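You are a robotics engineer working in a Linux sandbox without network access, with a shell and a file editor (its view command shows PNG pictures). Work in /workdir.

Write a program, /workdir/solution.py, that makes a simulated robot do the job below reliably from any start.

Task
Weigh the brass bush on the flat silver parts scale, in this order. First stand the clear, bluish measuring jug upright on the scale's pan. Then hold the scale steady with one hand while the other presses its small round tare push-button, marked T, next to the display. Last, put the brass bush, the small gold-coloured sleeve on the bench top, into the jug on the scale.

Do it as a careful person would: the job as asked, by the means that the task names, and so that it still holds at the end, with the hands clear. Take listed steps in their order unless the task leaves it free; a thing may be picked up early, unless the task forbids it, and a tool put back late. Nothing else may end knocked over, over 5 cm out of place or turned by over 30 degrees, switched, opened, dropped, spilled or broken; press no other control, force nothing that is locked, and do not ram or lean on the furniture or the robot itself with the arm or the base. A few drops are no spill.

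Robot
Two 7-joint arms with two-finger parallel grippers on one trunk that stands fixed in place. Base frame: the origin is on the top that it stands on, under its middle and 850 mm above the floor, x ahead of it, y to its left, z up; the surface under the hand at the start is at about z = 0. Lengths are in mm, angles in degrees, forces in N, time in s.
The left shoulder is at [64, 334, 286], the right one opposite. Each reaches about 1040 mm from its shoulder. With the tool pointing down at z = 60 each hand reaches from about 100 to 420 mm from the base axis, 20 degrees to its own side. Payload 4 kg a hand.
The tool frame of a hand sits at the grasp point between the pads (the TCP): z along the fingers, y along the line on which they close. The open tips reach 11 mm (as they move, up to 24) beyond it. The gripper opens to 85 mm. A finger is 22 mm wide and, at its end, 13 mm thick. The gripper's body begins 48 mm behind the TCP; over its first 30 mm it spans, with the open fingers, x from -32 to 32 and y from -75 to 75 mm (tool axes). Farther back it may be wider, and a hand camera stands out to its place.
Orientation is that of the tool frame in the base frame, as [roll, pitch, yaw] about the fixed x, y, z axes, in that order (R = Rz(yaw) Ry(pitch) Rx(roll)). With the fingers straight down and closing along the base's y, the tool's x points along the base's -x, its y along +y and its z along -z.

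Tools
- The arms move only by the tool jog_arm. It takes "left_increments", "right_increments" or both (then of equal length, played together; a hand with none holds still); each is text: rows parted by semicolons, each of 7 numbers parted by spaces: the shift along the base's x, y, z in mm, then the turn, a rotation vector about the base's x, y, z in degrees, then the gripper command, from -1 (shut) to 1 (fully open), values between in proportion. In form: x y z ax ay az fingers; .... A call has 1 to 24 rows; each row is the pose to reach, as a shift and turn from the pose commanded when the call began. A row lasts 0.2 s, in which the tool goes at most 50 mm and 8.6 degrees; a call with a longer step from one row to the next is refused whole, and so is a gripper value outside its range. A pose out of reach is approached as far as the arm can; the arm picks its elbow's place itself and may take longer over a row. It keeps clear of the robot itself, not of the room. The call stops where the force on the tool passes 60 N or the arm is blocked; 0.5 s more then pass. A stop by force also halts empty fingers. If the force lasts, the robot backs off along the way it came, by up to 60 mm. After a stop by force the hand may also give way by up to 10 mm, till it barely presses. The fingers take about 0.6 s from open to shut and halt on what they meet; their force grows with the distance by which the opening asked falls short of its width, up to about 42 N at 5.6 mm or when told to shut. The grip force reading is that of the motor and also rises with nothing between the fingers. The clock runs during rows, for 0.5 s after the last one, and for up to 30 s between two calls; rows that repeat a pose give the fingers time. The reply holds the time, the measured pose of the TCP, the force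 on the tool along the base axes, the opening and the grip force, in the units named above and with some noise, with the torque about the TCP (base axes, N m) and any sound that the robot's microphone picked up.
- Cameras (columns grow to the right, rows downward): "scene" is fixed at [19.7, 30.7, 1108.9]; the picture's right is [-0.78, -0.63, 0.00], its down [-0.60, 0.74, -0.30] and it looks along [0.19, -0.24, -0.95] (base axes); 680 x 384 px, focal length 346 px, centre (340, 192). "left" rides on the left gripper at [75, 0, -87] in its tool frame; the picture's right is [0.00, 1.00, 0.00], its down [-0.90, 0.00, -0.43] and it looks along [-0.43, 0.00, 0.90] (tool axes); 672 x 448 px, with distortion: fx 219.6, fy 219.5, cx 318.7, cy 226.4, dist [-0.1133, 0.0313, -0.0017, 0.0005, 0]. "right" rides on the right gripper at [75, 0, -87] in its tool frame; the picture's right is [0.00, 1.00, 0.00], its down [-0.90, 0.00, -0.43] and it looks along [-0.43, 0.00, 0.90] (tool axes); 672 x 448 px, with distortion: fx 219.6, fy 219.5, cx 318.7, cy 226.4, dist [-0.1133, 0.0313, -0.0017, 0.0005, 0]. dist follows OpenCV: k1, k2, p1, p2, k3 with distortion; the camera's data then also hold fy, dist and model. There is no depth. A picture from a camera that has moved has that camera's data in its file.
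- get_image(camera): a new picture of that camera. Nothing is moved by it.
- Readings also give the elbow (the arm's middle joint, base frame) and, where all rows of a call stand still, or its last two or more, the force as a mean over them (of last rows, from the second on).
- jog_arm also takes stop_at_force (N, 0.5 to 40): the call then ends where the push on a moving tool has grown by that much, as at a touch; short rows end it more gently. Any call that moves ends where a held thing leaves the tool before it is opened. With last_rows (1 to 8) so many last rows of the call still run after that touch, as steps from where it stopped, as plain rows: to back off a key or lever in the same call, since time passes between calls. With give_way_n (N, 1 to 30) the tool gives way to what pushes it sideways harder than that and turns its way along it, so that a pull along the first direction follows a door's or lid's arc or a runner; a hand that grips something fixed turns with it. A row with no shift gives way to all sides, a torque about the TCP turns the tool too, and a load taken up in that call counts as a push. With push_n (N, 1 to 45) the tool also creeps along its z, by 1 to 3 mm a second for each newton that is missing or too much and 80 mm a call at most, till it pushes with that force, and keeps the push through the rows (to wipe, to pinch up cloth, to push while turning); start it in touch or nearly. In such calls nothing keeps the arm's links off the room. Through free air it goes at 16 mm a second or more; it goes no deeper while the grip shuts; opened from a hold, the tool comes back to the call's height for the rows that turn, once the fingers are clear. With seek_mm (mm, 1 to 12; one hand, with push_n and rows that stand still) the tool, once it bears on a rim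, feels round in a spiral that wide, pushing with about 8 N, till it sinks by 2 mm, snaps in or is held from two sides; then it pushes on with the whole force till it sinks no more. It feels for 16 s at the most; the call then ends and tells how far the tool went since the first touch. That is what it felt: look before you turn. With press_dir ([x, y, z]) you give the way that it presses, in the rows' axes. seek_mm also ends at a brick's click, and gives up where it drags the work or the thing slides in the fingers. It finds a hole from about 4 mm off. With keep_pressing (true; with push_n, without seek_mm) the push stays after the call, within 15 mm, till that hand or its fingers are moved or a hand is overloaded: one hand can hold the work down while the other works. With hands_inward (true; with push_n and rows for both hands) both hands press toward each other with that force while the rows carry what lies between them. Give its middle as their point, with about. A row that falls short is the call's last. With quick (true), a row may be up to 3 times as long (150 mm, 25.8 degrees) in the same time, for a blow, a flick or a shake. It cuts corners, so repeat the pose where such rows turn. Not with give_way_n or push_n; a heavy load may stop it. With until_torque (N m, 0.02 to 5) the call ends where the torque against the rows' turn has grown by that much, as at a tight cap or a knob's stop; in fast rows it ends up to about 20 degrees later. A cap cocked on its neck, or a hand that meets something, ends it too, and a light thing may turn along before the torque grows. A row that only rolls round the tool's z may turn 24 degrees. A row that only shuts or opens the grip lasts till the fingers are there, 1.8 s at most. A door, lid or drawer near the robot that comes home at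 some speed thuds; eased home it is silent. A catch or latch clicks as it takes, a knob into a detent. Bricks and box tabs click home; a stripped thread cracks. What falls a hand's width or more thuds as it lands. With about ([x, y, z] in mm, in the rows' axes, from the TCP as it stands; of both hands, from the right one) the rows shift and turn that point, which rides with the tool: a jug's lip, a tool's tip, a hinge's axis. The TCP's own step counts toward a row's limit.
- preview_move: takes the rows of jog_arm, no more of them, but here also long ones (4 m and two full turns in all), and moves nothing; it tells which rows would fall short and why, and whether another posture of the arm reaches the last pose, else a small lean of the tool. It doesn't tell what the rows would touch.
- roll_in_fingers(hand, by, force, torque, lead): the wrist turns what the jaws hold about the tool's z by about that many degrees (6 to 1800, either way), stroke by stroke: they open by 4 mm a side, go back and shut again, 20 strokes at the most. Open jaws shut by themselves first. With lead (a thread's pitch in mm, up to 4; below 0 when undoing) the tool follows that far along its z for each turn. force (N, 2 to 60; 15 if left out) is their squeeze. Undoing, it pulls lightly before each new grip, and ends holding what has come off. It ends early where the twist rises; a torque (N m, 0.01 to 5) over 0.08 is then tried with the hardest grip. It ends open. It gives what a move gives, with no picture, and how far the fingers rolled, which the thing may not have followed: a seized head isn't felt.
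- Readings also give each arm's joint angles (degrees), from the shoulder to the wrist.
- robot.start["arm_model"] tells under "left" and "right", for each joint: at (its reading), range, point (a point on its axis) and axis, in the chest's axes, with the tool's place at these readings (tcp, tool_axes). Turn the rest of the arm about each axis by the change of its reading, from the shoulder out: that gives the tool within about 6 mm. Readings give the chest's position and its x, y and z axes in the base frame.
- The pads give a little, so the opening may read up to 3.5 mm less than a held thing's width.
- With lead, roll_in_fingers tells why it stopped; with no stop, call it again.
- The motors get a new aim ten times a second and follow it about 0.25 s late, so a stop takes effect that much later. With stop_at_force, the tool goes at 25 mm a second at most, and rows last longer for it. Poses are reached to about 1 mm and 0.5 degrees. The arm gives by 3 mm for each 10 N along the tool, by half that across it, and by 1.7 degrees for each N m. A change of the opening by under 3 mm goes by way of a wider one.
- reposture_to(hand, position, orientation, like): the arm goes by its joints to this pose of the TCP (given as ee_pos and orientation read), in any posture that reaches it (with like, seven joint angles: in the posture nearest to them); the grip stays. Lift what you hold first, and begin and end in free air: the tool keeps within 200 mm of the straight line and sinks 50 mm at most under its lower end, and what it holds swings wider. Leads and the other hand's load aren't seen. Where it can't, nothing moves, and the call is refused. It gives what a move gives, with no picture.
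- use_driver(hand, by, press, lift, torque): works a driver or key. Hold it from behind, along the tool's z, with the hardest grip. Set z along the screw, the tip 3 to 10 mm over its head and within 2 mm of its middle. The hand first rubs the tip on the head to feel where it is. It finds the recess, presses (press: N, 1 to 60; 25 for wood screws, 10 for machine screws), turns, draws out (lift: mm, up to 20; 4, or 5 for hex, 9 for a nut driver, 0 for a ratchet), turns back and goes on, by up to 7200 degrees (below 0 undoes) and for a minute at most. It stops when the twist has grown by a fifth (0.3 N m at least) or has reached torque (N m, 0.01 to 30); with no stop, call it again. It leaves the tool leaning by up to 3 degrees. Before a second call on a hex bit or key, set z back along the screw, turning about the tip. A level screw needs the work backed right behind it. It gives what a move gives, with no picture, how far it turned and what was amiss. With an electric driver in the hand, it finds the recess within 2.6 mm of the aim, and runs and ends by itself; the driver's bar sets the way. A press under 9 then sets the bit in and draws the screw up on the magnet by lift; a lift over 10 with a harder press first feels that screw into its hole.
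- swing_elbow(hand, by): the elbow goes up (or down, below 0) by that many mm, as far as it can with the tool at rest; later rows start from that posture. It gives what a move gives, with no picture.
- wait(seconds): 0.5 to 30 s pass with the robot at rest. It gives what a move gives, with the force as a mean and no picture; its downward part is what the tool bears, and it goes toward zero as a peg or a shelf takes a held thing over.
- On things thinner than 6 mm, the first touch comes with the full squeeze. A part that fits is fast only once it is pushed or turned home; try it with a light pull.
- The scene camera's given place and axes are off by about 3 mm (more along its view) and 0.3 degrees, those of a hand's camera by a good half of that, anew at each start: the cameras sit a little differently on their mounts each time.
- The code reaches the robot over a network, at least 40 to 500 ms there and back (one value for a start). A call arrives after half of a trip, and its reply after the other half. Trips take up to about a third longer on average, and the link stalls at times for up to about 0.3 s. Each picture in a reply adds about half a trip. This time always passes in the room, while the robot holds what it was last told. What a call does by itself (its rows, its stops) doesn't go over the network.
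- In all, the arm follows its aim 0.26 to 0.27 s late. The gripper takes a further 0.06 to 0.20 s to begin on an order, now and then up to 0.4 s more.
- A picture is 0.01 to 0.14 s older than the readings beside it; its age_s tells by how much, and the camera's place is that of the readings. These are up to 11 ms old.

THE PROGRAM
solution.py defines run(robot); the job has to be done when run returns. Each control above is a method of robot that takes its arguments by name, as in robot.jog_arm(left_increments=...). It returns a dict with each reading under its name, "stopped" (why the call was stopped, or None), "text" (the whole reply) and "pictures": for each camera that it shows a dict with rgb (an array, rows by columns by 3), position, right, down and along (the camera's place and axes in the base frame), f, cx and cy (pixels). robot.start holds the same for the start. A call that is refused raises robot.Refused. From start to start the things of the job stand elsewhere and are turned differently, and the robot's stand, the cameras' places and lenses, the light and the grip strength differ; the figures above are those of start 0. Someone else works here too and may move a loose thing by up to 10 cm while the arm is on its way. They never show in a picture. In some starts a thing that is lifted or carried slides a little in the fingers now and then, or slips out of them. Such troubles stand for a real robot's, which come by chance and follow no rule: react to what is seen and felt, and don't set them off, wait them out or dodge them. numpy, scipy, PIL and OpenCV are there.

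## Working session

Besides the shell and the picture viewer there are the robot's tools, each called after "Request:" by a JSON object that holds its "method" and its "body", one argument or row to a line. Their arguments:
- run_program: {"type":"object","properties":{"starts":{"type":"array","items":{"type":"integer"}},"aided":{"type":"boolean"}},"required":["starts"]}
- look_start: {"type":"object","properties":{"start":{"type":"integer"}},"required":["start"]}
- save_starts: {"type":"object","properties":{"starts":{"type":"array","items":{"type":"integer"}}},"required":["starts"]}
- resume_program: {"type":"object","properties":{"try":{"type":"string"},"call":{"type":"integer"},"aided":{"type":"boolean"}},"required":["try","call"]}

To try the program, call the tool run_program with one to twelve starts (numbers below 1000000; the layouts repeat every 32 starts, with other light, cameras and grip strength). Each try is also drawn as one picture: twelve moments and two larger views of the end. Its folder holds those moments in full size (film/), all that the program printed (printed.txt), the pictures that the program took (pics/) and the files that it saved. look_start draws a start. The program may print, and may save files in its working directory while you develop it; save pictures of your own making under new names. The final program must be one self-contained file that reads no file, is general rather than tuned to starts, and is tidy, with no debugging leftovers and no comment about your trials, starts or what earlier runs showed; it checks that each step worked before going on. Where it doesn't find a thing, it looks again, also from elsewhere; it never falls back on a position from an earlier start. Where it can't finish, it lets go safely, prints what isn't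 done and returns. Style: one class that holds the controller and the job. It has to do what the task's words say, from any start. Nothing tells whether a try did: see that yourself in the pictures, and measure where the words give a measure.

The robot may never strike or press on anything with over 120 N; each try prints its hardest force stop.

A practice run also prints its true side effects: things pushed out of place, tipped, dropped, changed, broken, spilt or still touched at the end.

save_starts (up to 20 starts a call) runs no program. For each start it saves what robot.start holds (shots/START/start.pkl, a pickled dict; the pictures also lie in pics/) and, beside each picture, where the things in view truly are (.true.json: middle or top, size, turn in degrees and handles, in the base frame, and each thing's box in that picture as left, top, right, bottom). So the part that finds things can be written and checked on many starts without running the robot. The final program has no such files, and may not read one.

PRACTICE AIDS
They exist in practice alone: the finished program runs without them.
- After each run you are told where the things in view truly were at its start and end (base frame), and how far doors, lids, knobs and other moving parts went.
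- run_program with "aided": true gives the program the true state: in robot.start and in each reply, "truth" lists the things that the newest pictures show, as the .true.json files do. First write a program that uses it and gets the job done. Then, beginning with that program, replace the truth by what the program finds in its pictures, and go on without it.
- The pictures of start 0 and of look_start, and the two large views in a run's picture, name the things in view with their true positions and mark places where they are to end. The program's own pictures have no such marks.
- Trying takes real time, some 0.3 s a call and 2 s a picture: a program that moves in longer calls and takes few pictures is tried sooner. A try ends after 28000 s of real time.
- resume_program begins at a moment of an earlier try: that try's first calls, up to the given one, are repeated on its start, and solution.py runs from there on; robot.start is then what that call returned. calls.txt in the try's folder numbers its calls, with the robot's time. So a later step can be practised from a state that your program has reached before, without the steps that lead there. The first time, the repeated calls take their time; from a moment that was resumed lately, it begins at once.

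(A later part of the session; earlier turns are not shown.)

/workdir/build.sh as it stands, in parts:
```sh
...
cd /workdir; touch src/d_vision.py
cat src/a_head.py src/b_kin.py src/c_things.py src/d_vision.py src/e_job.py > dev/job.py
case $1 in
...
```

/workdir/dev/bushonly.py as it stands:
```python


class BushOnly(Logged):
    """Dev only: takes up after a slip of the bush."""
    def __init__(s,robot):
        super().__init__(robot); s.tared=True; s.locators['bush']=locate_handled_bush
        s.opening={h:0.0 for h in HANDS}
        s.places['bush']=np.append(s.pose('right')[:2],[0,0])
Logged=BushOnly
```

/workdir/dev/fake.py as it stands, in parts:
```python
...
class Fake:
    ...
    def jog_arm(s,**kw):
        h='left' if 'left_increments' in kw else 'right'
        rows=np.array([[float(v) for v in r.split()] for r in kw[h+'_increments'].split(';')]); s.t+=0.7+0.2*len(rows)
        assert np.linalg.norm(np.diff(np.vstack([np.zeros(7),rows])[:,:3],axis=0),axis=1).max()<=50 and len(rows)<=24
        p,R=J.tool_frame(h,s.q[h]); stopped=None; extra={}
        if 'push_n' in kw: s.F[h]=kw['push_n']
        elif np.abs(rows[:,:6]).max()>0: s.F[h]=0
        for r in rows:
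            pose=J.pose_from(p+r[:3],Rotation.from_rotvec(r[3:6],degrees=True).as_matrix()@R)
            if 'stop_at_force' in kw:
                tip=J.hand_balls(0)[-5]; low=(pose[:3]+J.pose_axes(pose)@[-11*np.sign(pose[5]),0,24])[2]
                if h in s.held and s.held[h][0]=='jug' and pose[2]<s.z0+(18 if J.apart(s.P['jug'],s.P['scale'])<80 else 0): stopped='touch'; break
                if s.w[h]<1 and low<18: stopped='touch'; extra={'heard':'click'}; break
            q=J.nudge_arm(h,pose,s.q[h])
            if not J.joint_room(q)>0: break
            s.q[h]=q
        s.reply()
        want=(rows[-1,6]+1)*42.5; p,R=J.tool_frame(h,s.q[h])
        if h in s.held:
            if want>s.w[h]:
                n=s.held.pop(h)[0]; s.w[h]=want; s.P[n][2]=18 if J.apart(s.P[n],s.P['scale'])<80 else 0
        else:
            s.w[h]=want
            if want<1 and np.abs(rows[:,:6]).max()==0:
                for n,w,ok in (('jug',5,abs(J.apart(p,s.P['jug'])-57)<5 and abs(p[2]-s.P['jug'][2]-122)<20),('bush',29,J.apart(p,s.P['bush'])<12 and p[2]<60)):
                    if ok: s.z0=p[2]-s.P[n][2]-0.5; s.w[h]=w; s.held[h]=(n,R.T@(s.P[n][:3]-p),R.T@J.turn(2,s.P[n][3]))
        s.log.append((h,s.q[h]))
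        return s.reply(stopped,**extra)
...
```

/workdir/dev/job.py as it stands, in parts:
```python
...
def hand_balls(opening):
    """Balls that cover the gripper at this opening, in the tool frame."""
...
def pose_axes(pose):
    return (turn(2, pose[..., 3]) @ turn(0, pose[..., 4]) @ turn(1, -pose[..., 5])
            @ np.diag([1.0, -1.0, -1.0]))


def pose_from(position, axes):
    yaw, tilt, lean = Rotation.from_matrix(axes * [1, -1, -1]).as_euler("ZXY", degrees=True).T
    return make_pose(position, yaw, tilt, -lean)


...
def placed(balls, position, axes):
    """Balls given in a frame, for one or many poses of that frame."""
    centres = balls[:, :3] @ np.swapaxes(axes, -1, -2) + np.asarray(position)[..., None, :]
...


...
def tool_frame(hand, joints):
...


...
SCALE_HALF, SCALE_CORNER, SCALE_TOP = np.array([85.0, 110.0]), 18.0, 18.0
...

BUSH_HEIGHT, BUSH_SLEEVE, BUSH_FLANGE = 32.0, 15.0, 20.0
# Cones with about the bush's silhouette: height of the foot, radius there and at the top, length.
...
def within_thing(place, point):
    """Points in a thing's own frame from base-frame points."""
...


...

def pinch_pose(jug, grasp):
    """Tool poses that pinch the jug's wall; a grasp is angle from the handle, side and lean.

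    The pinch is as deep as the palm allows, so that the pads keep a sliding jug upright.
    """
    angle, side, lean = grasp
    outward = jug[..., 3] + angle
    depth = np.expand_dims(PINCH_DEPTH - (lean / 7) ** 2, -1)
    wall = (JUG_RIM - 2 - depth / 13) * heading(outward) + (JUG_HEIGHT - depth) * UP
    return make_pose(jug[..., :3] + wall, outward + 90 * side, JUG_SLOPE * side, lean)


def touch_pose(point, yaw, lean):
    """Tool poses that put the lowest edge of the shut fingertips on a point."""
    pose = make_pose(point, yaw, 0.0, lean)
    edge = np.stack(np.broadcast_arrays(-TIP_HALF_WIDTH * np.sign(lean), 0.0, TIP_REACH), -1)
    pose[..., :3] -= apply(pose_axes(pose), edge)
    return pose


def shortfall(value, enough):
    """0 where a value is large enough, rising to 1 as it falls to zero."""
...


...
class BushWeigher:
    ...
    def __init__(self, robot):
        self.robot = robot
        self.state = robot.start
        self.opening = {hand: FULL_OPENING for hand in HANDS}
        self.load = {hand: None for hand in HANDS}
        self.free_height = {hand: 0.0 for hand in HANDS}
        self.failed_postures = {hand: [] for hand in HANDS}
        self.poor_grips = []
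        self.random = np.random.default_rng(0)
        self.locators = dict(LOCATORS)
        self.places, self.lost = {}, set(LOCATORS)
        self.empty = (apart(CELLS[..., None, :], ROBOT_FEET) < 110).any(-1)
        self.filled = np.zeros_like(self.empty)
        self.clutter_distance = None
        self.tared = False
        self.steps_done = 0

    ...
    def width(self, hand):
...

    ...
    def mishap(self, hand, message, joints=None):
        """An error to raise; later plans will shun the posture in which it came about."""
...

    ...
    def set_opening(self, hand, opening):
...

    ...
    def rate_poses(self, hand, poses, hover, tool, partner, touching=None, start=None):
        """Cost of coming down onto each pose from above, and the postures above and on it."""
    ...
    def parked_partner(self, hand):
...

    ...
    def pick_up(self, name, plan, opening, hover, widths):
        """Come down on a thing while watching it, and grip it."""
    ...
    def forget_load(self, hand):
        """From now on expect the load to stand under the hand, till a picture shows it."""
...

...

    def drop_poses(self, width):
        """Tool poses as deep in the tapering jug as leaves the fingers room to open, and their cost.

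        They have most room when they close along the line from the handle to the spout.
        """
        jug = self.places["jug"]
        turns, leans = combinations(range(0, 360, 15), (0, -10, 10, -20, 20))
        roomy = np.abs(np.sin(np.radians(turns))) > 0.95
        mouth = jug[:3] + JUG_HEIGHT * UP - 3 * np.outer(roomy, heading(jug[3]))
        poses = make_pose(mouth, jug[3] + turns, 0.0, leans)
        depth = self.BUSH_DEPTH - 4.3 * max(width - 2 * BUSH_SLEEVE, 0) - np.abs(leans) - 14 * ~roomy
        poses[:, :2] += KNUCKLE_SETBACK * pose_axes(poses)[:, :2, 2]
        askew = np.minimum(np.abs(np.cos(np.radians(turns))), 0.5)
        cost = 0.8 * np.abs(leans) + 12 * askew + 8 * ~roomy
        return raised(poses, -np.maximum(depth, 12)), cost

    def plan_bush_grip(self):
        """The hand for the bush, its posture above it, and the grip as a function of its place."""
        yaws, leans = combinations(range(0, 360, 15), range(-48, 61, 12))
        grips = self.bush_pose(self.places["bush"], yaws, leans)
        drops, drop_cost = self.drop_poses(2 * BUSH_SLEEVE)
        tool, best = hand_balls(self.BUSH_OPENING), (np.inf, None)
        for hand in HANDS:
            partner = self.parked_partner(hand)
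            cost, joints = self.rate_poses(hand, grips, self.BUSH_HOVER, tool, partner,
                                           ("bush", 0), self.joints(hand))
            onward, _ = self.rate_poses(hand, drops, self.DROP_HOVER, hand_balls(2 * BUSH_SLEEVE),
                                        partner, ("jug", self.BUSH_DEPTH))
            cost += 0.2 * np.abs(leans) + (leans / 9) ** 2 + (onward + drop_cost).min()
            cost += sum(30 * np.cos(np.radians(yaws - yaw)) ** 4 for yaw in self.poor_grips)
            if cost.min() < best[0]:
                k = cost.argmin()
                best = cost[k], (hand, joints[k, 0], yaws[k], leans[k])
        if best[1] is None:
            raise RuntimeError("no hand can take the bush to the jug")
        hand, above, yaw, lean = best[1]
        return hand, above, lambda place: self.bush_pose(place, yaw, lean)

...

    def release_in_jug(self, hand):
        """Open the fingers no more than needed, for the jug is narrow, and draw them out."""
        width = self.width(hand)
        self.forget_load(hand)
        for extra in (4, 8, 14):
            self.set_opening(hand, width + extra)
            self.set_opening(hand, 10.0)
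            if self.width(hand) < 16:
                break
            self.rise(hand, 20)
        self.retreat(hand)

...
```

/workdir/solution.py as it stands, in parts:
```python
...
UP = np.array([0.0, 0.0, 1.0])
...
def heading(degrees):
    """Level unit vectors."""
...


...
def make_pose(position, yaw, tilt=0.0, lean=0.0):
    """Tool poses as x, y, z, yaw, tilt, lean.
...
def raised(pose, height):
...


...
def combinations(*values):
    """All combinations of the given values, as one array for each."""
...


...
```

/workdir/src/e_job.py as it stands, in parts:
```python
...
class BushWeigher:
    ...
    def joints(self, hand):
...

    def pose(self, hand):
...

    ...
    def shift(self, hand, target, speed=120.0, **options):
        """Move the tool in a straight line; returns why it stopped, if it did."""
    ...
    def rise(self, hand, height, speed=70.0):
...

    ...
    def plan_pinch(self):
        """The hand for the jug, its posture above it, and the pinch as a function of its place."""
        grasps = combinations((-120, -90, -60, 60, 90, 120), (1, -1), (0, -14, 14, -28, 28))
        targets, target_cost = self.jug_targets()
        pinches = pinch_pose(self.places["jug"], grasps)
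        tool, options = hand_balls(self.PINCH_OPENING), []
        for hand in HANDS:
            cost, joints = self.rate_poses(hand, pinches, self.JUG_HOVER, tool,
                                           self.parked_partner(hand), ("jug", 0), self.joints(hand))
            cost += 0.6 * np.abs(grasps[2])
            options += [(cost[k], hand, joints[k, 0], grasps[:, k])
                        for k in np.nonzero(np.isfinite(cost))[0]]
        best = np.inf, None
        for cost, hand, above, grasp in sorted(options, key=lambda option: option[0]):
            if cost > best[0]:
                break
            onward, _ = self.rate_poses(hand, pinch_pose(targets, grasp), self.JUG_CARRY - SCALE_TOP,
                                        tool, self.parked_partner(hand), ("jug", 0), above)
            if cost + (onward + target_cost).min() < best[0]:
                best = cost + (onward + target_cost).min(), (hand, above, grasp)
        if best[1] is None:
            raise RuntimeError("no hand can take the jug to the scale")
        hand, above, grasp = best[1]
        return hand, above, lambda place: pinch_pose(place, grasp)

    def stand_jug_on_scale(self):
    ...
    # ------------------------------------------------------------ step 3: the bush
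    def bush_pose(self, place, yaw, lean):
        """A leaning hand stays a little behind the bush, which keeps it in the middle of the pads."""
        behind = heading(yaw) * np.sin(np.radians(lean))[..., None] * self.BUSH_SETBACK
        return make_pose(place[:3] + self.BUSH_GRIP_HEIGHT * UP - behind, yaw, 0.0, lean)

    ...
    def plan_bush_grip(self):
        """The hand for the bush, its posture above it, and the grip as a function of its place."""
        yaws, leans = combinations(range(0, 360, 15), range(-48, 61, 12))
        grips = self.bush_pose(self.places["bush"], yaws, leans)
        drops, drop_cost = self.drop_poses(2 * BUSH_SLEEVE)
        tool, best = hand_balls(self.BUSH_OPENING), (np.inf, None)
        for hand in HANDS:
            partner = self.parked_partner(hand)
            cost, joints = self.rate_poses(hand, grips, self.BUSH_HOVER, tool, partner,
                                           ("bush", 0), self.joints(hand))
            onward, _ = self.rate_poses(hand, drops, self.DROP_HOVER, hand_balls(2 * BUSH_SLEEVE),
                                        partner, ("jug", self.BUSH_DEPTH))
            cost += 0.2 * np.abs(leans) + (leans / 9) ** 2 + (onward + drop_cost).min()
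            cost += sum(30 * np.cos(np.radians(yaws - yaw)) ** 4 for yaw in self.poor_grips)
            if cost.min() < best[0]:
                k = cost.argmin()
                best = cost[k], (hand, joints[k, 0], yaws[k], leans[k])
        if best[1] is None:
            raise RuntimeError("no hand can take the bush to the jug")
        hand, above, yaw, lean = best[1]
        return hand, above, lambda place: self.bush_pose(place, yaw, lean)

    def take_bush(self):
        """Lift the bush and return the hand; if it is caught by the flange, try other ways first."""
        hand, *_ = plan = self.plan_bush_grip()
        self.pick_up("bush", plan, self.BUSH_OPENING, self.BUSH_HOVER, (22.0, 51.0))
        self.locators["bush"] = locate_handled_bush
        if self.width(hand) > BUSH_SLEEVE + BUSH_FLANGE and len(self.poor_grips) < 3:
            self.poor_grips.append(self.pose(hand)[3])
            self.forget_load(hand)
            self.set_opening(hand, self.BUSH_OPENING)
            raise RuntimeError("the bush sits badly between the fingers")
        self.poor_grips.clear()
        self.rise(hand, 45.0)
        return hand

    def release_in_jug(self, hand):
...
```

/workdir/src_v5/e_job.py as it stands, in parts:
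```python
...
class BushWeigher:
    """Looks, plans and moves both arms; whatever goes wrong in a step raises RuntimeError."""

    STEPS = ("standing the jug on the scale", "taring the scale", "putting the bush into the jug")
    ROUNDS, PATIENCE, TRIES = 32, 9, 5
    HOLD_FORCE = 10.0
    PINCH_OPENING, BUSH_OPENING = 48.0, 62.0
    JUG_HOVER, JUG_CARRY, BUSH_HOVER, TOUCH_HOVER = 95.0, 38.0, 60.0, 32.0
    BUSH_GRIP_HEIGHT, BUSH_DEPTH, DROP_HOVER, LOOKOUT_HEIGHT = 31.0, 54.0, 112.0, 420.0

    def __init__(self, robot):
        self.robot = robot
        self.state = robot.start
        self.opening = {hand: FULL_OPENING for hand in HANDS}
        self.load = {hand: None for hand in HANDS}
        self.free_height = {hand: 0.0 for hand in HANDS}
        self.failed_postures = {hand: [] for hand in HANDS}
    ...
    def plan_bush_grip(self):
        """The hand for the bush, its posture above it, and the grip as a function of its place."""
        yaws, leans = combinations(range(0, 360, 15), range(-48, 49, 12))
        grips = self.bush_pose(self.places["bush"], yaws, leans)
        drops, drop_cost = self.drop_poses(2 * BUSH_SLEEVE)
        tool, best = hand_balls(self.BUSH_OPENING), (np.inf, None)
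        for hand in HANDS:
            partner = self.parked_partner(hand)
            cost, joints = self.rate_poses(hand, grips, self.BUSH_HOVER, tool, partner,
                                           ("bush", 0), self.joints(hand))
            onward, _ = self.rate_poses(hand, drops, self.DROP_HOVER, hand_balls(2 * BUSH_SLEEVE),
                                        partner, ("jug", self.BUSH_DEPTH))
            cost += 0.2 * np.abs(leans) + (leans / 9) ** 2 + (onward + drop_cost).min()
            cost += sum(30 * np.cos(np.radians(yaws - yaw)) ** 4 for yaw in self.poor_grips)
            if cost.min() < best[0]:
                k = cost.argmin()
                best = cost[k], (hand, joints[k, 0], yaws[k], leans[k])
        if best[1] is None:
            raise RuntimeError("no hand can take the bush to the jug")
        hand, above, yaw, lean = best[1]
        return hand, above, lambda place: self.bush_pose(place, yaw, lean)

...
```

```bash
cd /workdir && export OMP_NUM_THREADS=1 OPENBLAS_NUM_THREADS=1 && cp src_v5/*.py src/ && python3 - <<'E'
p='src/e_job.py'; s=open(p).read()
def rep(old,new):
    global s
    assert s.count(old)==1,old
    s=s.replace(old,new)
rep('''    def bush_pose(self, place, yaw, lean):
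        return make_pose(place[:3] + self.BUSH_GRIP_HEIGHT * UP, yaw, 0.0, lean)
''','''    def bush_pose(self, place, grasp):
        """Tool poses that grip the bush; a grasp is yaw, lean and how far a leaning hand stays back."""
        yaw, lean, setback = grasp
        behind = heading(yaw) * np.expand_dims(setback * np.sin(np.radians(lean)), -1)
        return make_pose(place[:3] + self.BUSH_GRIP_HEIGHT * UP - behind, yaw, 0.0, lean)
''')
rep('''        yaws, leans = combinations(range(0, 360, 15), range(-48, 49, 12))
        grips = self.bush_pose(self.places["bush"], yaws, leans)
''','''        grasps = np.hstack([combinations(range(0, 360, 15), range(-48, 49, 12), [10]),
                            combinations(range(0, 360, 15), (-36, 36, 48, 56), [22])])
        yaws, leans, setbacks = grasps
        grips = self.bush_pose(self.places["bush"], grasps)
''')
rep('''            cost += 0.2 * np.abs(leans) + (leans / 9) ** 2 + (onward + drop_cost).min()
''','''            cost += 0.2 * np.abs(leans) + (leans / 9) ** 2 + setbacks / 2 + (onward + drop_cost).min()
''')
rep('''                k = cost.argmin()
                best = cost[k], (hand, joints[k, 0], yaws[k], leans[k])
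''','''                best = cost.min(), (hand, joints[cost.argmin(), 0], grasps[:, cost.argmin()])
''')
rep('''        hand, above, yaw, lean = best[1]
        return hand, above, lambda place: self.bush_pose(place, yaw, lean)
''','''        hand, above, grasp = best[1]
        return hand, above, lambda place: self.bush_pose(place, grasp)
''')
rep('''        self.rise(hand, 45.0)
        return hand
''','''        lifted = raised(self.pose(hand), 45.0)
        lifted[:2] += lifted[:2] - self.load[hand]["place"][:2]  # Away from what it may lie against.
        self.shift(hand, lifted, speed=70)
        return hand
''')
open(p,'w').write(s)
E
sed -i "s/J.apart(p,s.P\['bush'\])<12/J.apart(p,s.P['bush'])<20/" dev/fake.py
./build.sh log && cat dev/bushonly.py >> solution.py
```

```text
(no output)
```

Request:
{"method": "resume_program", "body": {
  "try": "048_start3082",
  "call": 89,
  "aided": true
}}

```text
start 3082: the program ran to its end; ended at 656 s after 255 calls; force stops 0; side effects: none; picture: runs/052_start3082/film.png
truly, at the start (base frame, mm): measuring jug middle [244.0, -67.0, 73.0], turned -134.0 degrees; parts scale pan top [267.0, 135.0, 18.0], turned -90.0 degrees; parts scale middle [249.0, 135.0, 9.0], turned -90.0 degrees; parts scale tare button middle [163.0, 80.0, 19.0], slid to -0.0 (shut 0.0, open 2.0); brass bush middle [102.0, 239.0, 16.0], turned -175.0 degrees; jug top [254.0, -56.0, 4.0], turned -134.0 degrees; spray degreaser trigger middle [657.0, 114.0, 225.0], turned to -0.0 degrees (shut 0.0, open 20.0); spray degreaser middle [670.0, 80.0, 135.0], turned -70.0 degrees; rubber stamp middle [530.0, 100.0, 39.0], turned -90.0 degrees; steel parts dish middle [460.0, -120.0, 21.0], turned -90.0 degrees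; nut middle [615.0, -92.0, 18.0], turned -121.0 degrees; wing nut middle [634.0, -68.0, 24.0], turned -157.0 degrees; orange blank middle [330.0, 560.0, 69.0], turned 30.0 degrees; red plug gauge middle [540.0, 440.0, 64.0], turned -90.0 degrees; washer middle [622.0, -123.0, 15.0], turned 128.0 degrees; bolt middle [648.0, -98.0, 23.0], turned 90.0 degrees
truly, at the end (base frame, mm): measuring jug middle [273.0, 125.0, 91.0], turned -63.0 degrees; parts scale pan top [267.0, 135.0, 18.0], turned -90.0 degrees; parts scale middle [249.0, 135.0, 9.0], turned -90.0 degrees; parts scale tare button middle [163.0, 80.0, 19.0], slid to -0.0 (shut 0.0, open 2.0); brass bush middle [269.0, 144.0, 38.0], turned -163.0 degrees; jug top [266.0, 138.0, 22.0], turned -63.0 degrees; orange blank middle [330.0, 560.0, 69.0], turned 30.0 degrees; lid middle [670.0, -470.0, 210.0], turned -90.0 degrees; microfibre cloth middle [342.0, -542.0, 3.0]; green plug gauge middle [520.0, 540.0, 64.0], turned -90.0 degrees; red plug gauge middle [540.0, 440.0, 64.0], turned -90.0 degrees; sponge middle [535.0, -480.0, 16.0]; inspection card middle [430.0, 300.0, 1.0], turned -90.0 degrees; aluminium slug middle [550.0, -600.0, 30.0], turned -90.0 degrees; water bottle middle [670.0, -470.0, 107.0], turned -90.0 degrees
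truly, parts that move: parts scale tare button slides from 0 (shut) to 2 (open) mm: -0 at the start, -0 to -0 on the way, -0 at the end; spray degreaser trigger turns from 0 (shut) to 20 (open) degrees: -0 at the start, -0 to -0 on the way, -0 at the end
lookout right scale+jug+bush
Setback: the right hand fell short of its aim.
Setback: a move was refused: it found no way there; nothing moved.
Setback: a move was refused: it found no way there; nothing moved.
Setback: a move was refused: it found no way there; nothing moved.
Setback: the bush slipped out of the right hand.
Setback: the fingers met something on the way down to the bush.
Setback: the bush slipped out of the right hand.
Setback: the fingers met something on the way down to the bush.
Setback: the fingers met something on the way down to the bush.
Setback: the fingers met something on the way down to the bush.
Setback: the fingers met something on the way down to the bush.
Setback: the fingers met something on the way down to the bush.
Setback: the fingers met something on the way down to the bush.
Setback: the fingers met something on the way down to the bush.
Done.
```

```bash
cd /workdir && grep -v " pic \|MIND\|spot \['jug'\]" runs/052_start3082/log.txt | sed "s/'scale': [^]]*\], //; s/'jug': [^]]*\], //; s/spot \[[^]]*\]/spot/" | cut -c1-200
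```

```text
   spot ['scene', 'left', 'right'] False {'bush': [118, 299, 0, 0]} lost ['jug']
4 t180 rep l [346 462 397] q [-17 0 8 90 0 90 -22] dq=8 F [0 1 0] w 0.0  
5 t182 rep r [135 217 329] q [46 31 -61 81 37 66 149] dq=0 F [0 0 0] w 0.0  
6 t184 rep r [297 8 323] q [36 12 -31 93 16 72 130] dq=3 F [-1 -1 1] w 0.0  
7 t186 rep r [303 -233 333] q [21 -6 0 108 0 78 114] dq=0 F [1 0 0] w 0.0  
## lookout right scale+jug+bush
10 t190 jog r [303 -233 333] q [21 -6 0 108 0 78 114] F [0 0 -1] w 62.2  
11 t191 rep l [346 462 397] q [-17 0 8 90 0 90 -22] dq=8 F [0 0 0] w 0.0  
12 t197 rep r [329 40 353] q [42 21 0 74 -18 88 17] dq=1 F [0 0 1] w 62.2  
13 t203 rep r [173 278 311] q [63 49 2 42 -37 97 -79] dq=0 F [0 -1 0] w 62.2  
17 t207 rep r [130 296 92] q [67 59 0 63 -38 69 -65] dq=0 F [0 1 0] w 62.2  
   spot ['right'] True {'bush': [113, 296, 0, 0]} lost []
19 t209 jog r [129 295 87] q [67 59 0 63 -38 69 -64] F [0 0 0] w 62.2  {'right hand out of reach, approached as far as the arm can': "row 2 (row 2: the arm would meet the robot's body; short by 5.0 mm
## Setback: the right hand fell short of its aim.
20 t210 jog r [129 295 87] q [67 59 0 63 -38 69 -64] F [1 0 -1] w 62.2  {'right hand out of reach, approached as far as the arm can': "row 1 (row 1: the arm would meet the robot's body; short by 4.0 m
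21 t210 jog r [129 295 91] q [67 58 0 63 -38 69 -65] F [0 0 0] w 62.2  
   spot ['scene', 'left', 'right'] True {'bush': [113, 297, 0, 0]} lost []
25 t218 rep l [346 462 397] q [-17 0 8 90 0 90 -22] dq=8 F [-1 0 0] w 0.0  
26 t220 rep r [186 302 312] q [63 54 0 30 -36 102 -84] dq=1 F [-1 -1 0] w 62.2  
27 t222 rep r [151 277 363] q [58 48 -18 37 -26 98 -90] dq=0 F [1 1 0] w 62.2  
28 t224 rep r [168 276 311] q [51 52 -39 42 -6 91 -92] dq=2 F [1 0 0] w 62.2  
32 reposture_to REFUSED it found no way there; nothing moved {'hand': 'right', 'position': [125.78885726439782, 293.3506538683283, 90.99999530531531], 'orientation': [180.0, 36.0, -15.000000000000021]
## Setback: a move was refused: it found no way there; nothing moved.
   spot ['scene', 'left', 'right'] True {'bush': [116, 297, 0, 0]} lost []
36 t235 rep l [346 462 397] q [-17 0 8 90 0 90 -22] dq=8 F [0 0 0] w 0.0  
37 t238 rep r [150 261 340] q [71 43 6 42 -29 99 -81] dq=2 F [0 0 0] w 62.2  
38 t241 rep r [170 252 310] q [92 46 52 48 -46 102 -72] dq=1 F [0 1 0] w 62.2  
40 reposture_to REFUSED it found no way there; nothing moved {'hand': 'right', 'position': [128.19127034949673, 293.956257258191, 90.99995350716532], 'orientation': [180.0, 36.0, -15.000000000000021],
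## Setback: a move was refused: it found no way there; nothing moved.
   spot ['scene', 'left', 'right'] True {'bush': [111, 302, 0, 0]} lost []
44 t249 rep l [346 462 397] q [-17 0 8 90 0 90 -22] dq=8 F [0 0 0] w 0.0  
45 t254 rep r [201 297 348] q [72 45 28 42 -53 98 13] dq=0 F [0 -1 -1] w 62.2  
46 t259 rep r [170 290 310] q [59 53 -2 40 -45 99 103] dq=2 F [0 1 0] w 62.2  
50 reposture_to REFUSED it found no way there; nothing moved {'hand': 'right', 'position': [127.09210203654649, 298.06852031499386, 90.99999932495953], 'orientation': [-179.99999999999997, -48.0000000
## Setback: a move was refused: it found no way there; nothing moved.
   spot ['scene', 'left', 'right'] True {'bush': [115, 297, 0, 0]} lost []
54 t271 rep l [346 462 397] q [-17 0 8 90 0 90 -22] dq=8 F [-1 0 0] w 0.0  
58 t276 rep r [131 293 91] q [47 69 -39 60 -13 65 105] dq=0 F [0 0 0] w 62.2  
   spot ['right'] True {'bush': [116, 297, 0, 0]} lost []
60 t278 jog r [132 294 68] q [47 72 -38 60 -12 64 106] F [0 -1 0] w 62.2  
   spot ['right'] True {'bush': [116, 297, 0, 0]} lost []
62 t281 jog r [132 292 31] q [48 75 -38 60 -11 62 108] F [0 0 0] w 62.2  
   spot ['right'] True {'bush': [116, 299, 0, 0]} lost []
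64 t284 jog r [132 292 32] q [47 75 -38 60 -11 62 109] F [1 1 2] w 31.9  
      truth brass bush [112.0, 297.0, 20.0] 166.0 90
65 t285 jog r [148 287 76] q [46 71 -39 60 -11 66 107] F [0 0 0] w 32.5  
      truth brass bush [116.0, 261.0, 22.0] 58.0 21
66 t287 rep r [148 287 76] q [46 71 -39 60 -11 66 107] dq=21 F [0 0 0] w 0.1 STOP stopped (right hand): the held thing left the tool; the commanded pose is now the measured 
      truth brass bush [117.0, 232.0, 16.0] 94.0 0
## Setback: the bush slipped out of the right hand.
67 t290 jog r [148 288 232] q [46 59 -41 53 -13 79 97] F [0 1 1] w 0.1  
   spot ['scene', 'left', 'right'] True {'bush': [120, 226, 0, 0]} lost []
71 t298 jog r [148 288 232] q [46 60 -41 53 -13 79 97] F [0 0 -1] w 62.6  
72 t300 rep l [346 462 397] q [-17 0 8 90 0 90 -22] dq=8 F [-1 0 0] w 0.0  
73 t301 rep r [166 270 322] q [45 55 -42 45 -14 90 92] dq=0 F [0 0 -1] w 62.6  
74 t304 rep r [228 192 359] q [47 31 -36 62 8 82 120] dq=2 F [0 0 0] w 62.6  
75 t306 rep r [80 186 311] q [67 24 -34 81 19 69 152] dq=3 F [-1 -1 0] w 62.6  
76 t308 rep r [80 185 201] q [69 29 -30 94 24 51 146] dq=2 F [0 0 1] w 62.6  
78 t310 rep r [119 224 91] q [70 42 -24 94 31 39 145] dq=2 F [0 0 0] w 62.6  
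   spot ['right'] True {'bush': [118, 230, 0, 0]} lost []
80 t313 jog r [117 228 68] q [71 45 -24 94 32 37 144] F [0 0 0] w 62.6  
   spot ['right'] True {'bush': [117, 231, 0, 0]} lost []
82 t316 jog r [116 229 38] q [72 47 -21 95 35 32 141] F [0 0 1] w 62.6 touch 
## Setback: the fingers met something on the way down to the bush.
83 t317 jog r [117 229 91] q [70 43 -26 93 32 39 144] F [0 -1 -1] w 62.6  
   spot ['scene', 'left', 'right'] True {'bush': [117, 231, 0, 0]} lost []
87 t325 rep l [346 462 397] q [-17 0 8 90 0 90 -22] dq=8 F [0 0 1] w 0.0  
88 t327 rep r [134 186 201] q [62 38 -34 80 22 68 156] dq=0 F [0 0 0] w 62.6  
89 t329 rep r [134 186 311] q [63 34 -37 66 20 86 159] dq=1 F [0 0 0] w 62.6  
90 t331 rep r [129 180 318] q [41 32 -66 81 31 71 156] dq=0 F [0 1 0] w 62.6  
91 t333 rep r [135 209 311] q [35 34 -74 89 43 60 155] dq=0 F [0 0 0] w 62.6  
93 t336 rep r [117 227 91] q [51 47 -49 106 73 32 126] dq=0 F [-1 0 -1] w 62.6  
   spot ['right'] True {'bush': [117, 231, 0, 0]} lost []
95 t339 jog r [118 227 69] q [52 49 -46 107 77 29 122] F [0 0 0] w 62.6  
   spot ['right'] True {'bush': [118, 231, 0, 0]} lost []
97 t342 jog r [117 226 30] q [56 52 -40 108 89 25 110] F [0 0 0] w 62.6  
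   spot ['right'] True {'bush': [117, 232, 0, 0]} lost []
99 t344 jog r [117 226 31] q [56 52 -40 108 88 26 111] F [0 0 0] w 29.8  
100 t345 jog r [117 221 76] q [53 47 -46 108 77 29 121] F [0 0 0] w 0.1  
      truth brass bush [118.0, 228.0, 16.0] 98.0 0
## Setback: the bush slipped out of the right hand.
101 t346 jog r [116 221 76] q [53 47 -46 108 77 29 121] F [0 0 1] w 0.1 STOP stopped in row 1 (right hand): the held thing left the tool; the commanded pose is now the 
102 t347 jog r [117 221 92] q [52 46 -48 108 74 31 124] F [0 1 0] w 0.1  
   spot ['scene', 'left', 'right'] True {'bush': [118, 227, 0, 0]} lost []
106 t356 jog r [117 221 92] q [52 46 -48 108 74 31 124] F [0 0 0] w 62.1  
107 t358 rep l [346 462 397] q [-17 0 8 90 0 90 -22] dq=8 F [0 0 -1] w 0.0  
108 t360 rep r [135 204 312] q [34 33 -74 91 43 58 155] dq=0 F [0 -1 0] w 62.5  
109 t369 rep r [78 172 423] q [72 16 -28 71 15 80 -5] dq=1 F [0 0 0] w 62.2  
110 t374 rep r [93 184 349] q [86 20 0 75 0 74 -83] dq=1 F [0 0 0] w 62.2  
111 t378 rep r [118 200 311] q [104 24 33 80 -17 69 -160] dq=1 F [-1 1 0] w 62.2  
112 t380 rep r [118 200 201] q [102 29 30 93 -22 51 -155] dq=1 F [0 0 0] w 62.2  
114 t383 rep r [118 225 90] q [98 41 24 95 -29 38 -149] dq=1 F [0 0 0] w 62.3  
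   spot ['right'] True {'bush': [119, 227, 0, 0]} lost []
116 t385 jog r [120 225 69] q [97 43 23 96 -30 35 -148] F [0 0 0] w 61.7  
   spot ['right'] True {'bush': [119, 227, 0, 0]} lost []
118 t388 jog r [117 225 38] q [96 46 21 97 -32 31 -147] F [0 -1 1] w 62.3 touch 
## Setback: the fingers met something on the way down to the bush.
119 t390 jog r [119 225 91] q [98 41 24 95 -29 38 -149] F [0 0 0] w 62.3  
   spot ['scene', 'left', 'right'] True {'bush': [119, 227, 0, 0]} lost []
123 t398 rep l [346 462 397] q [-17 0 8 90 0 90 -22] dq=8 F [0 0 1] w 0.0  
124 t400 rep r [136 207 146] q [98 42 29 80 -21 64 -156] dq=0 F [0 0 0] w 62.3  
125 t403 rep r [136 183 311] q [99 31 32 68 -16 85 -160] dq=1 F [-1 -1 0] w 61.9  
126 t406 rep r [247 338 513] q [68 20 7 70 -43 45 -132] dq=0 F [0 0 0] w 61.9  
127 t409 rep r [454 216 782] q [37 8 -17 74 -70 4 -104] dq=0 F [0 0 -1] w 62.4  
128 t411 rep r [365 306 550] q [40 19 -42 83 -101 -28 -76] dq=1 F [0 0 0] w 62.0  
129 t414 rep r [118 198 311] q [41 30 -71 92 -134 -61 -46] dq=1 F [0 0 1] w 62.0  
130 t415 rep r [117 198 256] q [43 33 -66 99 -128 -53 -52] dq=1 F [0 0 0] w 62.0  
132 t418 rep r [118 223 91] q [56 46 -48 107 -102 -38 -77] dq=2 F [-1 0 0] w 62.0  
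   spot ['right'] True {'bush': [118, 227, 0, 0]} lost []
134 t420 jog r [118 223 69] q [57 48 -45 108 -97 -36 -81] F [1 0 0] w 62.0  
   spot ['right'] True {'bush': [119, 227, 0, 0]} lost []
136 t424 jog r [117 224 39] q [59 51 -43 108 -90 -34 -87] F [0 0 1] w 62.5 touch 
## Setback: the fingers met something on the way down to the bush.
137 t425 jog r [118 223 91] q [56 46 -48 107 -102 -37 -76] F [0 0 -1] w 62.5  
   spot ['scene', 'left', 'right'] True {'bush': [119, 227, 0, 0]} lost []
141 t434 rep l [346 462 397] q [-17 0 8 90 0 90 -22] dq=8 F [0 -1 1] w 0.0  
142 t436 rep r [135 180 257] q [43 39 -69 88 -135 -69 -43] dq=1 F [0 0 1] w 61.9  
143 t438 rep r [136 180 312] q [43 36 -71 81 -139 -77 -39] dq=1 F [1 0 0] w 61.9  
144 t440 rep r [356 250 497] q [54 17 -33 88 -104 -47 -28] dq=2 F [0 1 1] w 61.9  
145 t443 rep r [438 133 721] q [68 -3 9 94 -69 -17 -18] dq=1 F [0 0 0] w 61.9  
146 t445 rep r [267 270 500] q [104 6 37 101 -45 7 -4] dq=1 F [0 0 0] w 61.9  
147 t448 rep r [117 196 312] q [140 15 65 108 -20 30 9] dq=3 F [1 0 1] w 61.9  
148 t450 rep r [118 196 201] q [115 21 35 120 -39 9 26] dq=3 F [0 0 0] w 61.9  
150 t453 rep r [118 221 91] q [88 36 0 120 -36 -13 24] dq=0 F [1 0 0] w 61.9  
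   spot ['right'] True {'bush': [116, 228, 0, 0]} lost []
152 t456 jog r [115 223 69] q [86 39 -3 120 -34 -17 23] F [0 1 -1] w 61.9  
   spot ['right'] True {'bush': [117, 227, 0, 0]} lost []
154 t458 jog r [116 221 39] q [84 44 -6 120 -31 -22 21] F [0 0 2] w 62.4 touch 
## Setback: the fingers met something on the way down to the bush.
155 t460 jog r [115 222 91] q [89 36 0 120 -36 -13 24] F [0 0 0] w 62.0  
   spot ['scene', 'left', 'right'] True {'bush': [117, 228, 0, 0]} lost []
159 t468 rep l [346 462 397] q [-17 0 8 90 0 90 -22] dq=8 F [1 -1 0] w 0.0  
160 t471 rep r [116 167 202] q [121 22 46 113 -29 30 17] dq=3 F [0 0 0] w 62.0  
161 t473 rep r [115 167 312] q [136 16 64 100 -19 49 9] dq=1 F [0 0 0] w 62.6  
162 t476 rep r [110 134 328] q [104 7 21 99 0 53 37] dq=2 F [1 -1 -1] w 62.6  
163 t478 rep r [109 107 406] q [77 -2 -16 98 17 58 68] dq=0 F [0 1 0] w 62.2  
164 t481 rep r [108 153 332] q [60 14 -42 95 32 60 100] dq=1 F [0 0 0] w 62.2  
165 t484 rep r [116 199 311] q [42 30 -71 92 47 61 133] dq=0 F [0 0 0] w 62.2  
166 t485 rep r [115 198 256] q [44 33 -66 99 52 54 127] dq=1 F [0 0 0] w 62.2  
168 t488 rep r [115 224 90] q [56 47 -48 107 78 38 103] dq=1 F [-1 0 0] w 62.2  
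   spot ['right'] True {'bush': [118, 227, 0, 0]} lost []
170 t490 jog r [118 223 69] q [57 49 -46 107 82 37 99] F [1 1 0] w 62.2  
   spot ['right'] True {'bush': [118, 227, 0, 0]} lost []
172 t493 jog r [118 224 39] q [59 52 -43 108 89 35 94] F [0 0 0] w 62.4 touch 
## Setback: the fingers met something on the way down to the bush.
173 t495 jog r [117 224 92] q [56 46 -48 106 78 38 104] F [0 0 0] w 62.0  
   spot ['scene', 'left', 'right'] True {'bush': [119, 227, 0, 0]} lost []
177 t503 rep l [346 462 397] q [-17 0 8 90 0 90 -22] dq=8 F [0 0 0] w 0.0  
178 t505 rep r [136 181 256] q [43 39 -70 88 46 70 137] dq=0 F [0 0 0] w 62.0  
179 t507 rep r [136 181 312] q [43 37 -72 81 42 77 141] dq=0 F [0 0 0] w 62.4  
180 t509 rep r [57 183 331] q [65 24 -45 80 28 72 150] dq=1 F [-1 0 0] w 62.1  
181 t511 rep r [30 186 311] q [93 21 -4 81 6 67 156] dq=4 F [-1 0 0] w 62.1  
183 t515 rep r [80 186 146] q [87 30 -4 99 8 39 159] dq=4 F [1 0 0] w 62.1  
184 t516 rep r [118 225 90] q [82 40 -5 94 9 35 163] dq=5 F [0 0 -1] w 62.5  
   spot ['right'] True {'bush': [118, 227, 0, 0]} lost []
186 t518 jog r [118 225 70] q [80 42 -8 95 14 32 158] F [0 -1 -1] w 61.7  
   spot ['right'] True {'bush': [118, 227, 0, 0]} lost []
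188 t522 jog r [118 224 38] q [80 45 -7 96 16 28 157] F [-2 -2 1] w 62.4 touch 
## Setback: the fingers met something on the way down to the bush.
189 t523 jog r [119 224 91] q [78 40 -10 94 15 35 158] F [0 -1 0] w 62.4  
   spot ['scene', 'left', 'right'] True {'bush': [118, 227, 0, 0]} lost []
193 t531 rep l [346 462 397] q [-17 0 8 90 0 90 -22] dq=8 F [1 0 0] w 0.0  
194 t534 rep r [97 168 202] q [74 32 -18 85 11 64 161] dq=1 F [-2 1 1] w 62.4  
195 t535 rep r [72 168 312] q [76 28 -21 71 10 82 159] dq=3 F [-1 0 -1] w 62.0  
196 t537 rep r [53 188 317] q [69 30 -39 71 20 80 163] dq=0 F [0 0 1] w 62.0  
197 t539 rep r [118 200 311] q [48 34 -62 77 34 74 162] dq=0 F [0 0 1] w 62.0  
198 t541 rep r [118 200 200] q [50 40 -56 91 41 58 154] dq=0 F [0 0 0] w 62.0  
200 t543 rep r [118 225 90] q [56 50 -48 93 50 46 147] dq=0 F [-1 0 0] w 62.0  
   spot ['right'] True {'bush': [119, 227, 0, 0]} lost []
202 t546 jog r [120 225 69] q [56 52 -46 94 52 44 146] F [-1 0 0] w 62.0  
   spot ['right'] True {'bush': [119, 227, 0, 0]} lost []
204 t549 jog r [120 225 38] q [58 54 -44 95 55 41 144] F [-1 0 1] w 62.3 touch 
## Setback: the fingers met something on the way down to the bush.
205 t550 jog r [120 224 92] q [55 50 -48 93 50 47 148] F [0 0 0] w 62.3  
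   spot ['scene', 'left', 'right'] True {'bush': [119, 227, 0, 0]} lost []
209 t558 rep l [346 462 397] q [-17 0 8 90 0 90 -22] dq=8 F [-1 0 0] w 0.0  
210 t560 rep r [138 207 147] q [56 50 -52 78 40 70 159] dq=0 F [0 0 -2] w 61.9  
211 t562 rep r [95 190 312] q [59 40 -57 65 32 91 161] dq=0 F [0 0 0] w 61.9  
212 t568 rep r [129 168 340] q [65 21 -31 79 20 73 72] dq=2 F [0 0 0] w 62.3  
213 t573 rep r [118 168 312] q [73 12 -16 98 11 48 -18] dq=3 F [0 0 0] w 61.7  
214 t575 rep r [118 168 200] q [80 19 -8 111 18 28 -26] dq=1 F [0 0 0] w 61.7  
216 t578 rep r [118 223 91] q [86 36 -1 108 22 14 -32] dq=2 F [0 0 1] w 61.7  
   spot ['right'] True {'bush': [117, 228, 0, 0]} lost []
218 t580 jog r [116 224 69] q [88 38 1 108 23 10 -33] F [0 1 0] w 61.7  
   spot ['right'] True {'bush': [117, 228, 0, 0]} lost []
220 t583 jog r [116 224 39] q [89 42 4 109 23 6 -34] F [0 1 1] w 62.4 touch 
## Setback: the fingers met something on the way down to the bush.
221 t584 jog r [116 224 91] q [86 36 -1 108 22 14 -32] F [0 0 0] w 61.8  
   spot ['scene', 'left', 'right'] True {'bush': [117, 228, 0, 0]} lost []
225 t593 rep l [346 462 397] q [-17 0 8 90 0 90 -22] dq=8 F [0 0 0] w 0.0  
226 t596 rep r [116 169 202] q [72 25 -18 98 14 47 -21] dq=1 F [0 0 -1] w 62.3  
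227 t598 rep r [116 169 312] q [70 20 -20 84 11 66 -17] dq=1 F [0 0 0] w 62.3  
228 t605 rep r [142 202 311] q [84 32 6 62 -3 86 -154] dq=0 F [0 0 0] w 62.3  
230 t609 rep r [117 201 146] q [82 32 2 95 -9 42 -149] dq=1 F [-1 0 1] w 62.1  
231 t611 rep r [117 226 90] q [82 40 2 93 -10 37 -148] dq=2 F [1 1 0] w 62.1  
   spot ['right'] True {'bush': [119, 227, 0, 0]} lost []
233 t613 jog r [119 225 69] q [82 42 2 95 -11 33 -148] F [0 1 1] w 62.1  
   spot ['right'] True {'bush': [118, 227, 0, 0]} lost []
235 t616 jog r [120 226 32] q [82 46 1 96 -12 28 -146] F [-1 0 0] w 62.1  
   spot ['right'] True {'bush': [118, 228, 0, 0]} lost []
237 t618 jog r [121 226 32] q [82 46 1 96 -12 28 -146] F [0 0 0] w 29.6  
238 t619 jog r [122 224 77] q [82 41 1 94 -10 34 -148] F [0 0 -2] w 29.6  
      truth brass bush [121.0, 227.0, 58.0] 98.0 1
239 t623 rep r [135 216 221] q [80 30 2 83 -9 58 -140] dq=0 F [0 0 -1] w 29.6  
      truth brass bush [134.0, 219.0, 197.0] 107.0 3
240 t626 rep r [194 182 221] q [71 33 -1 77 -6 69 -94] dq=1 F [0 0 -2] w 29.6  
      truth brass bush [194.0, 183.0, 194.0] 149.0 7
241 t630 rep r [265 141 220] q [65 32 -2 80 1 68 -40] dq=1 F [0 1 0] w 29.6  
      truth brass bush [268.0, 143.0, 194.0] -160.0 14
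243 t632 jog r [263 142 214] q [65 32 -2 80 1 68 -40] F [0 0 -2] w 29.6  
      truth brass bush [266.0, 143.0, 187.0] -160.0 13
244 t637 jog r [264 141 109] q [65 39 -2 89 1 52 -40] F [0 0 -1] w 29.6  
      truth brass bush [267.0, 143.0, 80.0] -160.0 12
245 t638 jog r [264 141 109] q [65 39 -2 89 1 52 -40] F [0 0 1] w 34.1  
      truth brass bush [269.0, 144.0, 38.0] -163.0 0
246 t639 jog r [264 141 109] q [65 39 -2 89 1 52 -40] F [-1 0 0] w 10.1  
247 t641 jog r [264 141 222] q [65 32 -2 80 1 69 -40] F [0 0 0] w 10.1  
   spot ['scene', 'left', 'right'] True {'bush': [267, 144, 18, 0]} lost []
251 t649 rep l [346 462 397] q [-17 0 8 90 0 90 -22] dq=8 F [-1 0 0] w 0.0  
252 t650 rep r [264 142 329] q [65 28 -2 65 1 87 -40] dq=0 F [1 1 0] w 10.1  
253 t653 rep r [450 -181 375] q [20 14 -2 77 1 88 -41] dq=0 F [0 0 0] w 10.1  
254 t656 rep r [345 -462 397] q [-14 0 11 90 0 90 -40] dq=11 F [1 0 0] w 10.1  
## Done.
```

```bash
cd /workdir && export OMP_NUM_THREADS=1 OPENBLAS_NUM_THREADS=1 && python3 - <<'E'
p='src/c_things.py'; s=open(p).read()
def rep(old,new):
    global s
    assert s.count(old)==1,old
    s=s.replace(old,new)
rep('''def pinch_pose(jug, grasp):
''','''def scale_gaps(balls, scale):
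    """Level distance to the scale from each ball that reaches below its top."""
    beyond = np.abs(within_thing(scale, balls[..., :3])[..., :2]) - SCALE_HALF + SCALE_CORNER
    gap = np.linalg.norm(np.maximum(beyond, 0), axis=-1) - SCALE_CORNER - balls[..., 3]
    return np.where(balls[..., 2] - balls[..., 3] < SCALE_TOP, gap, np.inf)


def pinch_pose(jug, grasp):
''')
rep('''def touch_pose(point, yaw, lean):
''','''def bush_pose(bush, grasp):
    """Tool poses that grip the bush; a grasp is yaw, lean and how far a leaning hand stays back."""
    yaw, lean, setback = grasp
    behind = heading(yaw) * np.expand_dims(setback * np.sin(np.radians(lean)), -1)
    return make_pose(bush[:3] + BUSH_GRIP_HEIGHT * UP - behind, yaw, 0.0, lean)


def touch_pose(point, yaw, lean):
''')
rep("BUSH_HEIGHT, BUSH_SLEEVE, BUSH_FLANGE = 32.0, 15.0, 20.0","BUSH_HEIGHT, BUSH_SLEEVE, BUSH_FLANGE, BUSH_GRIP_HEIGHT = 32.0, 15.0, 20.0, 31.0")
open(p,'w').write(s)
p='src/e_job.py'; s=open(p).read()
a=s.index("    def bush_pose(self"); b=s.index("    def drop_poses")
s=s[:a]+s[b:]
a=s.index("    def plan_bush_grip"); b=s.index("    def release_in_jug")
s=s[:a]+'''    def failed_yaws(self, place):
        """The yaws with which a hand has had a mishap right at this place."""
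        poses = (pose_from(*tool_frame(hand, joints))
                 for hand in HANDS for joints in self.failed_postures[hand])
        return [pose[3] for pose in poses if np.linalg.norm(pose[:3] - place[:3]) < 70]

    def plan_bush_grip(self):
        """The hand for the bush, its posture above it, and the grip as a function of its place.

        Where the bush lies against something, the fingertips may take it from further back.
        """
        bush, tool, best = self.places["bush"], hand_balls(self.BUSH_OPENING), (np.inf, None)
        grasps = np.hstack([combinations(range(0, 360, 15), range(-48, 49, 12), [10]),
                            combinations(range(0, 360, 15), (-36, 48, 56), [25])])
        yaws, leans, setbacks = grasps
        grips = bush_pose(bush, grasps)
        gap = scale_gaps(placed(tool, grips[:, :3], pose_axes(grips)), self.places["scale"]).min(-1)
        grip_cost = (0.2 * np.abs(leans) + (leans / 9) ** 2 + setbacks / 2 + 50 * shortfall(gap, 12)
                     + sum(30 * np.cos(np.radians(yaws - yaw)) ** 4 for yaw in self.failed_yaws(bush)))
        drops, drop_cost = self.drop_poses(2 * BUSH_SLEEVE)
        for hand in HANDS:
            partner = self.parked_partner(hand)
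            cost, joints = self.rate_poses(hand, grips, self.BUSH_HOVER, tool, partner,
                                           ("bush", 0), self.joints(hand))
            onward, _ = self.rate_poses(hand, drops, self.DROP_HOVER, hand_balls(2 * BUSH_SLEEVE),
                                        partner, ("jug", self.BUSH_DEPTH))
            cost += grip_cost + (onward + drop_cost).min()
            if cost.min() < best[0]:
                best = cost.min(), (hand, joints[cost.argmin(), 0], grasps[:, cost.argmin()])
        if best[1] is None:
            raise RuntimeError("no hand can take the bush to the jug")
        hand, above, grasp = best[1]
        return hand, above, lambda place: bush_pose(place, grasp)

    def take_bush(self):
        """Lift the bush and return the hand; if it is caught by the flange, try other ways first."""
        hand, *_ = plan = self.plan_bush_grip()
        self.pick_up("bush", plan, self.BUSH_OPENING, self.BUSH_HOVER, (22.0, 51.0))
        self.locators["bush"] = locate_handled_bush
        place = self.load[hand]["place"]
        if self.width(hand) > BUSH_SLEEVE + BUSH_FLANGE and len(self.failed_yaws(place)) < 3:
            self.forget_load(hand)
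            self.set_opening(hand, self.BUSH_OPENING)
            raise self.mishap(hand, "the bush sits badly between the fingers")
        lifted = raised(self.pose(hand), 45.0)
        lifted[:2] += lifted[:2] - place[:2]  # Away from what it may lie against.
        self.shift(hand, lifted, speed=70)
        return hand

'''+s[b:]
rep("        self.poor_grips = []\n","")
rep("    BUSH_GRIP_HEIGHT, BUSH_DEPTH, DROP_HOVER, LOOKOUT_HEIGHT = 31.0, 54.0, 112.0, 420.0","    BUSH_DEPTH, DROP_HOVER, LOOKOUT_HEIGHT = 54.0, 112.0, 420.0")
open(p,'w').write(s)
E
./build.sh log && awk 'length>102' dev/job.py; grep -n "poor_grips\|bush_pose" dev/*.py | grep -v "final_\|job.py"; cat dev/bushonly.py >> solution.py
```

```text
                     + sum(30 * np.cos(np.radians(yaws - yaw)) ** 4 for yaw in self.failed_yaws(bush)))
```

Request:
{"method": "resume_program", "body": {
  "try": "048_start3082",
  "call": 89,
  "aided": true
}}

```text
start 3082: the program ran to its end; ended at 773 s after 332 calls; force stops 0; side effects: none; picture: runs/053_start3082/film.png
truly, at the start (base frame, mm): measuring jug middle [244.0, -67.0, 73.0], turned -134.0 degrees; parts scale pan top [267.0, 135.0, 18.0], turned -90.0 degrees; parts scale middle [249.0, 135.0, 9.0], turned -90.0 degrees; parts scale tare button middle [163.0, 80.0, 19.0], slid to -0.0 (shut 0.0, open 2.0); brass bush middle [102.0, 239.0, 16.0], turned -175.0 degrees; jug top [254.0, -56.0, 4.0], turned -134.0 degrees; spray degreaser trigger middle [657.0, 114.0, 225.0], turned to -0.0 degrees (shut 0.0, open 20.0); spray degreaser middle [670.0, 80.0, 135.0], turned -70.0 degrees; rubber stamp middle [530.0, 100.0, 39.0], turned -90.0 degrees; steel parts dish middle [460.0, -120.0, 21.0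], turned -90.0 degrees; nut middle [615.0, -92.0, 18.0], turned -121.0 degrees; wing nut middle [634.0, -68.0, 24.0], turned -157.0 degrees; orange blank middle [330.0, 560.0, 69.0], turned 30.0 degrees; red plug gauge middle [540.0, 440.0, 64.0], turned -90.0 degrees; washer middle [622.0, -123.0, 15.0], turned 128.0 degrees; bolt middle [648.0, -98.0, 23.0], turned 90.0 degrees
truly, at the end (base frame, mm): measuring jug middle [273.0, 125.0, 91.0], turned -63.0 degrees; parts scale pan top [267.0, 135.0, 18.0], turned -90.0 degrees; parts scale middle [249.0, 135.0, 9.0], turned -90.0 degrees; parts scale tare button middle [163.0, 80.0, 19.0], slid to -0.0 (shut 0.0, open 2.0); brass bush middle [273.0, 153.0, 40.0], turned -149.0 degrees; jug top [266.0, 138.0, 22.0], turned -63.0 degrees; orange blank middle [330.0, 560.0, 69.0], turned 30.0 degrees; lid middle [670.0, -470.0, 210.0], turned -90.0 degrees; microfibre cloth middle [342.0, -542.0, 3.0]; green plug gauge middle [520.0, 540.0, 64.0], turned -90.0 degrees; red plug gauge middle [540.0, 440.0, 64.0], turned -90.0 degrees; sponge middle [535.0, -480.0, 16.0]; inspection card middle [430.0, 300.0, 1.0], turned -90.0 degrees; aluminium slug middle [550.0, -600.0, 30.0], turned -90.0 degrees; water bottle middle [670.0, -470.0, 107.0], turned -90.0 degrees
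truly, parts that move: parts scale tare button slides from 0 (shut) to 2 (open) mm: -0 at the start, -0 to -0 on the way, -0 at the end; spray degreaser trigger turns from 0 (shut) to 20 (open) degrees: -0 at the start, -0 to -0 on the way, -0 at the end
lookout right scale+jug+bush
25 heard thud
Setback: the bush slipped out of the right hand.
26 MOVED brass bush [146.0, 356.0, 18.0] [130.0, 337.0, 18.0] 4.0
Setback: the bush is not in sight.
lookout left scale+jug+bush
Setback: a move was refused: it found no way there; nothing moved.
Setback: a move was refused: it found no way there; nothing moved.
Setback: a move was refused: it found no way there; nothing moved.
Setback: the right hand fell short of its aim.
Setback: a move was refused: it found no way there; nothing moved.
Setback: the left hand fell short of its aim.
Setback: the left hand fell short of its aim.
Setback: the right hand fell short of its aim.
Setback: a move was refused: it found no way there; nothing moved.
Setback: a move was refused: it found no way there; nothing moved.
Setback: the right hand fell short of its aim.
Setback: a move was refused: it found no way there; nothing moved.
Setback: a move was refused: it found no way there; nothing moved.
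Setback: the right hand cannot get there with its load.
211 heard thud, thud
Setback: the bush is not where it was seen before.
Setback: the bush sits badly between the fingers.
Setback: the bush sits badly between the fingers.
Setback: the bush sits badly between the fingers.
298 heard thud
Setback: the bush slipped out of the left hand.
Done.
```

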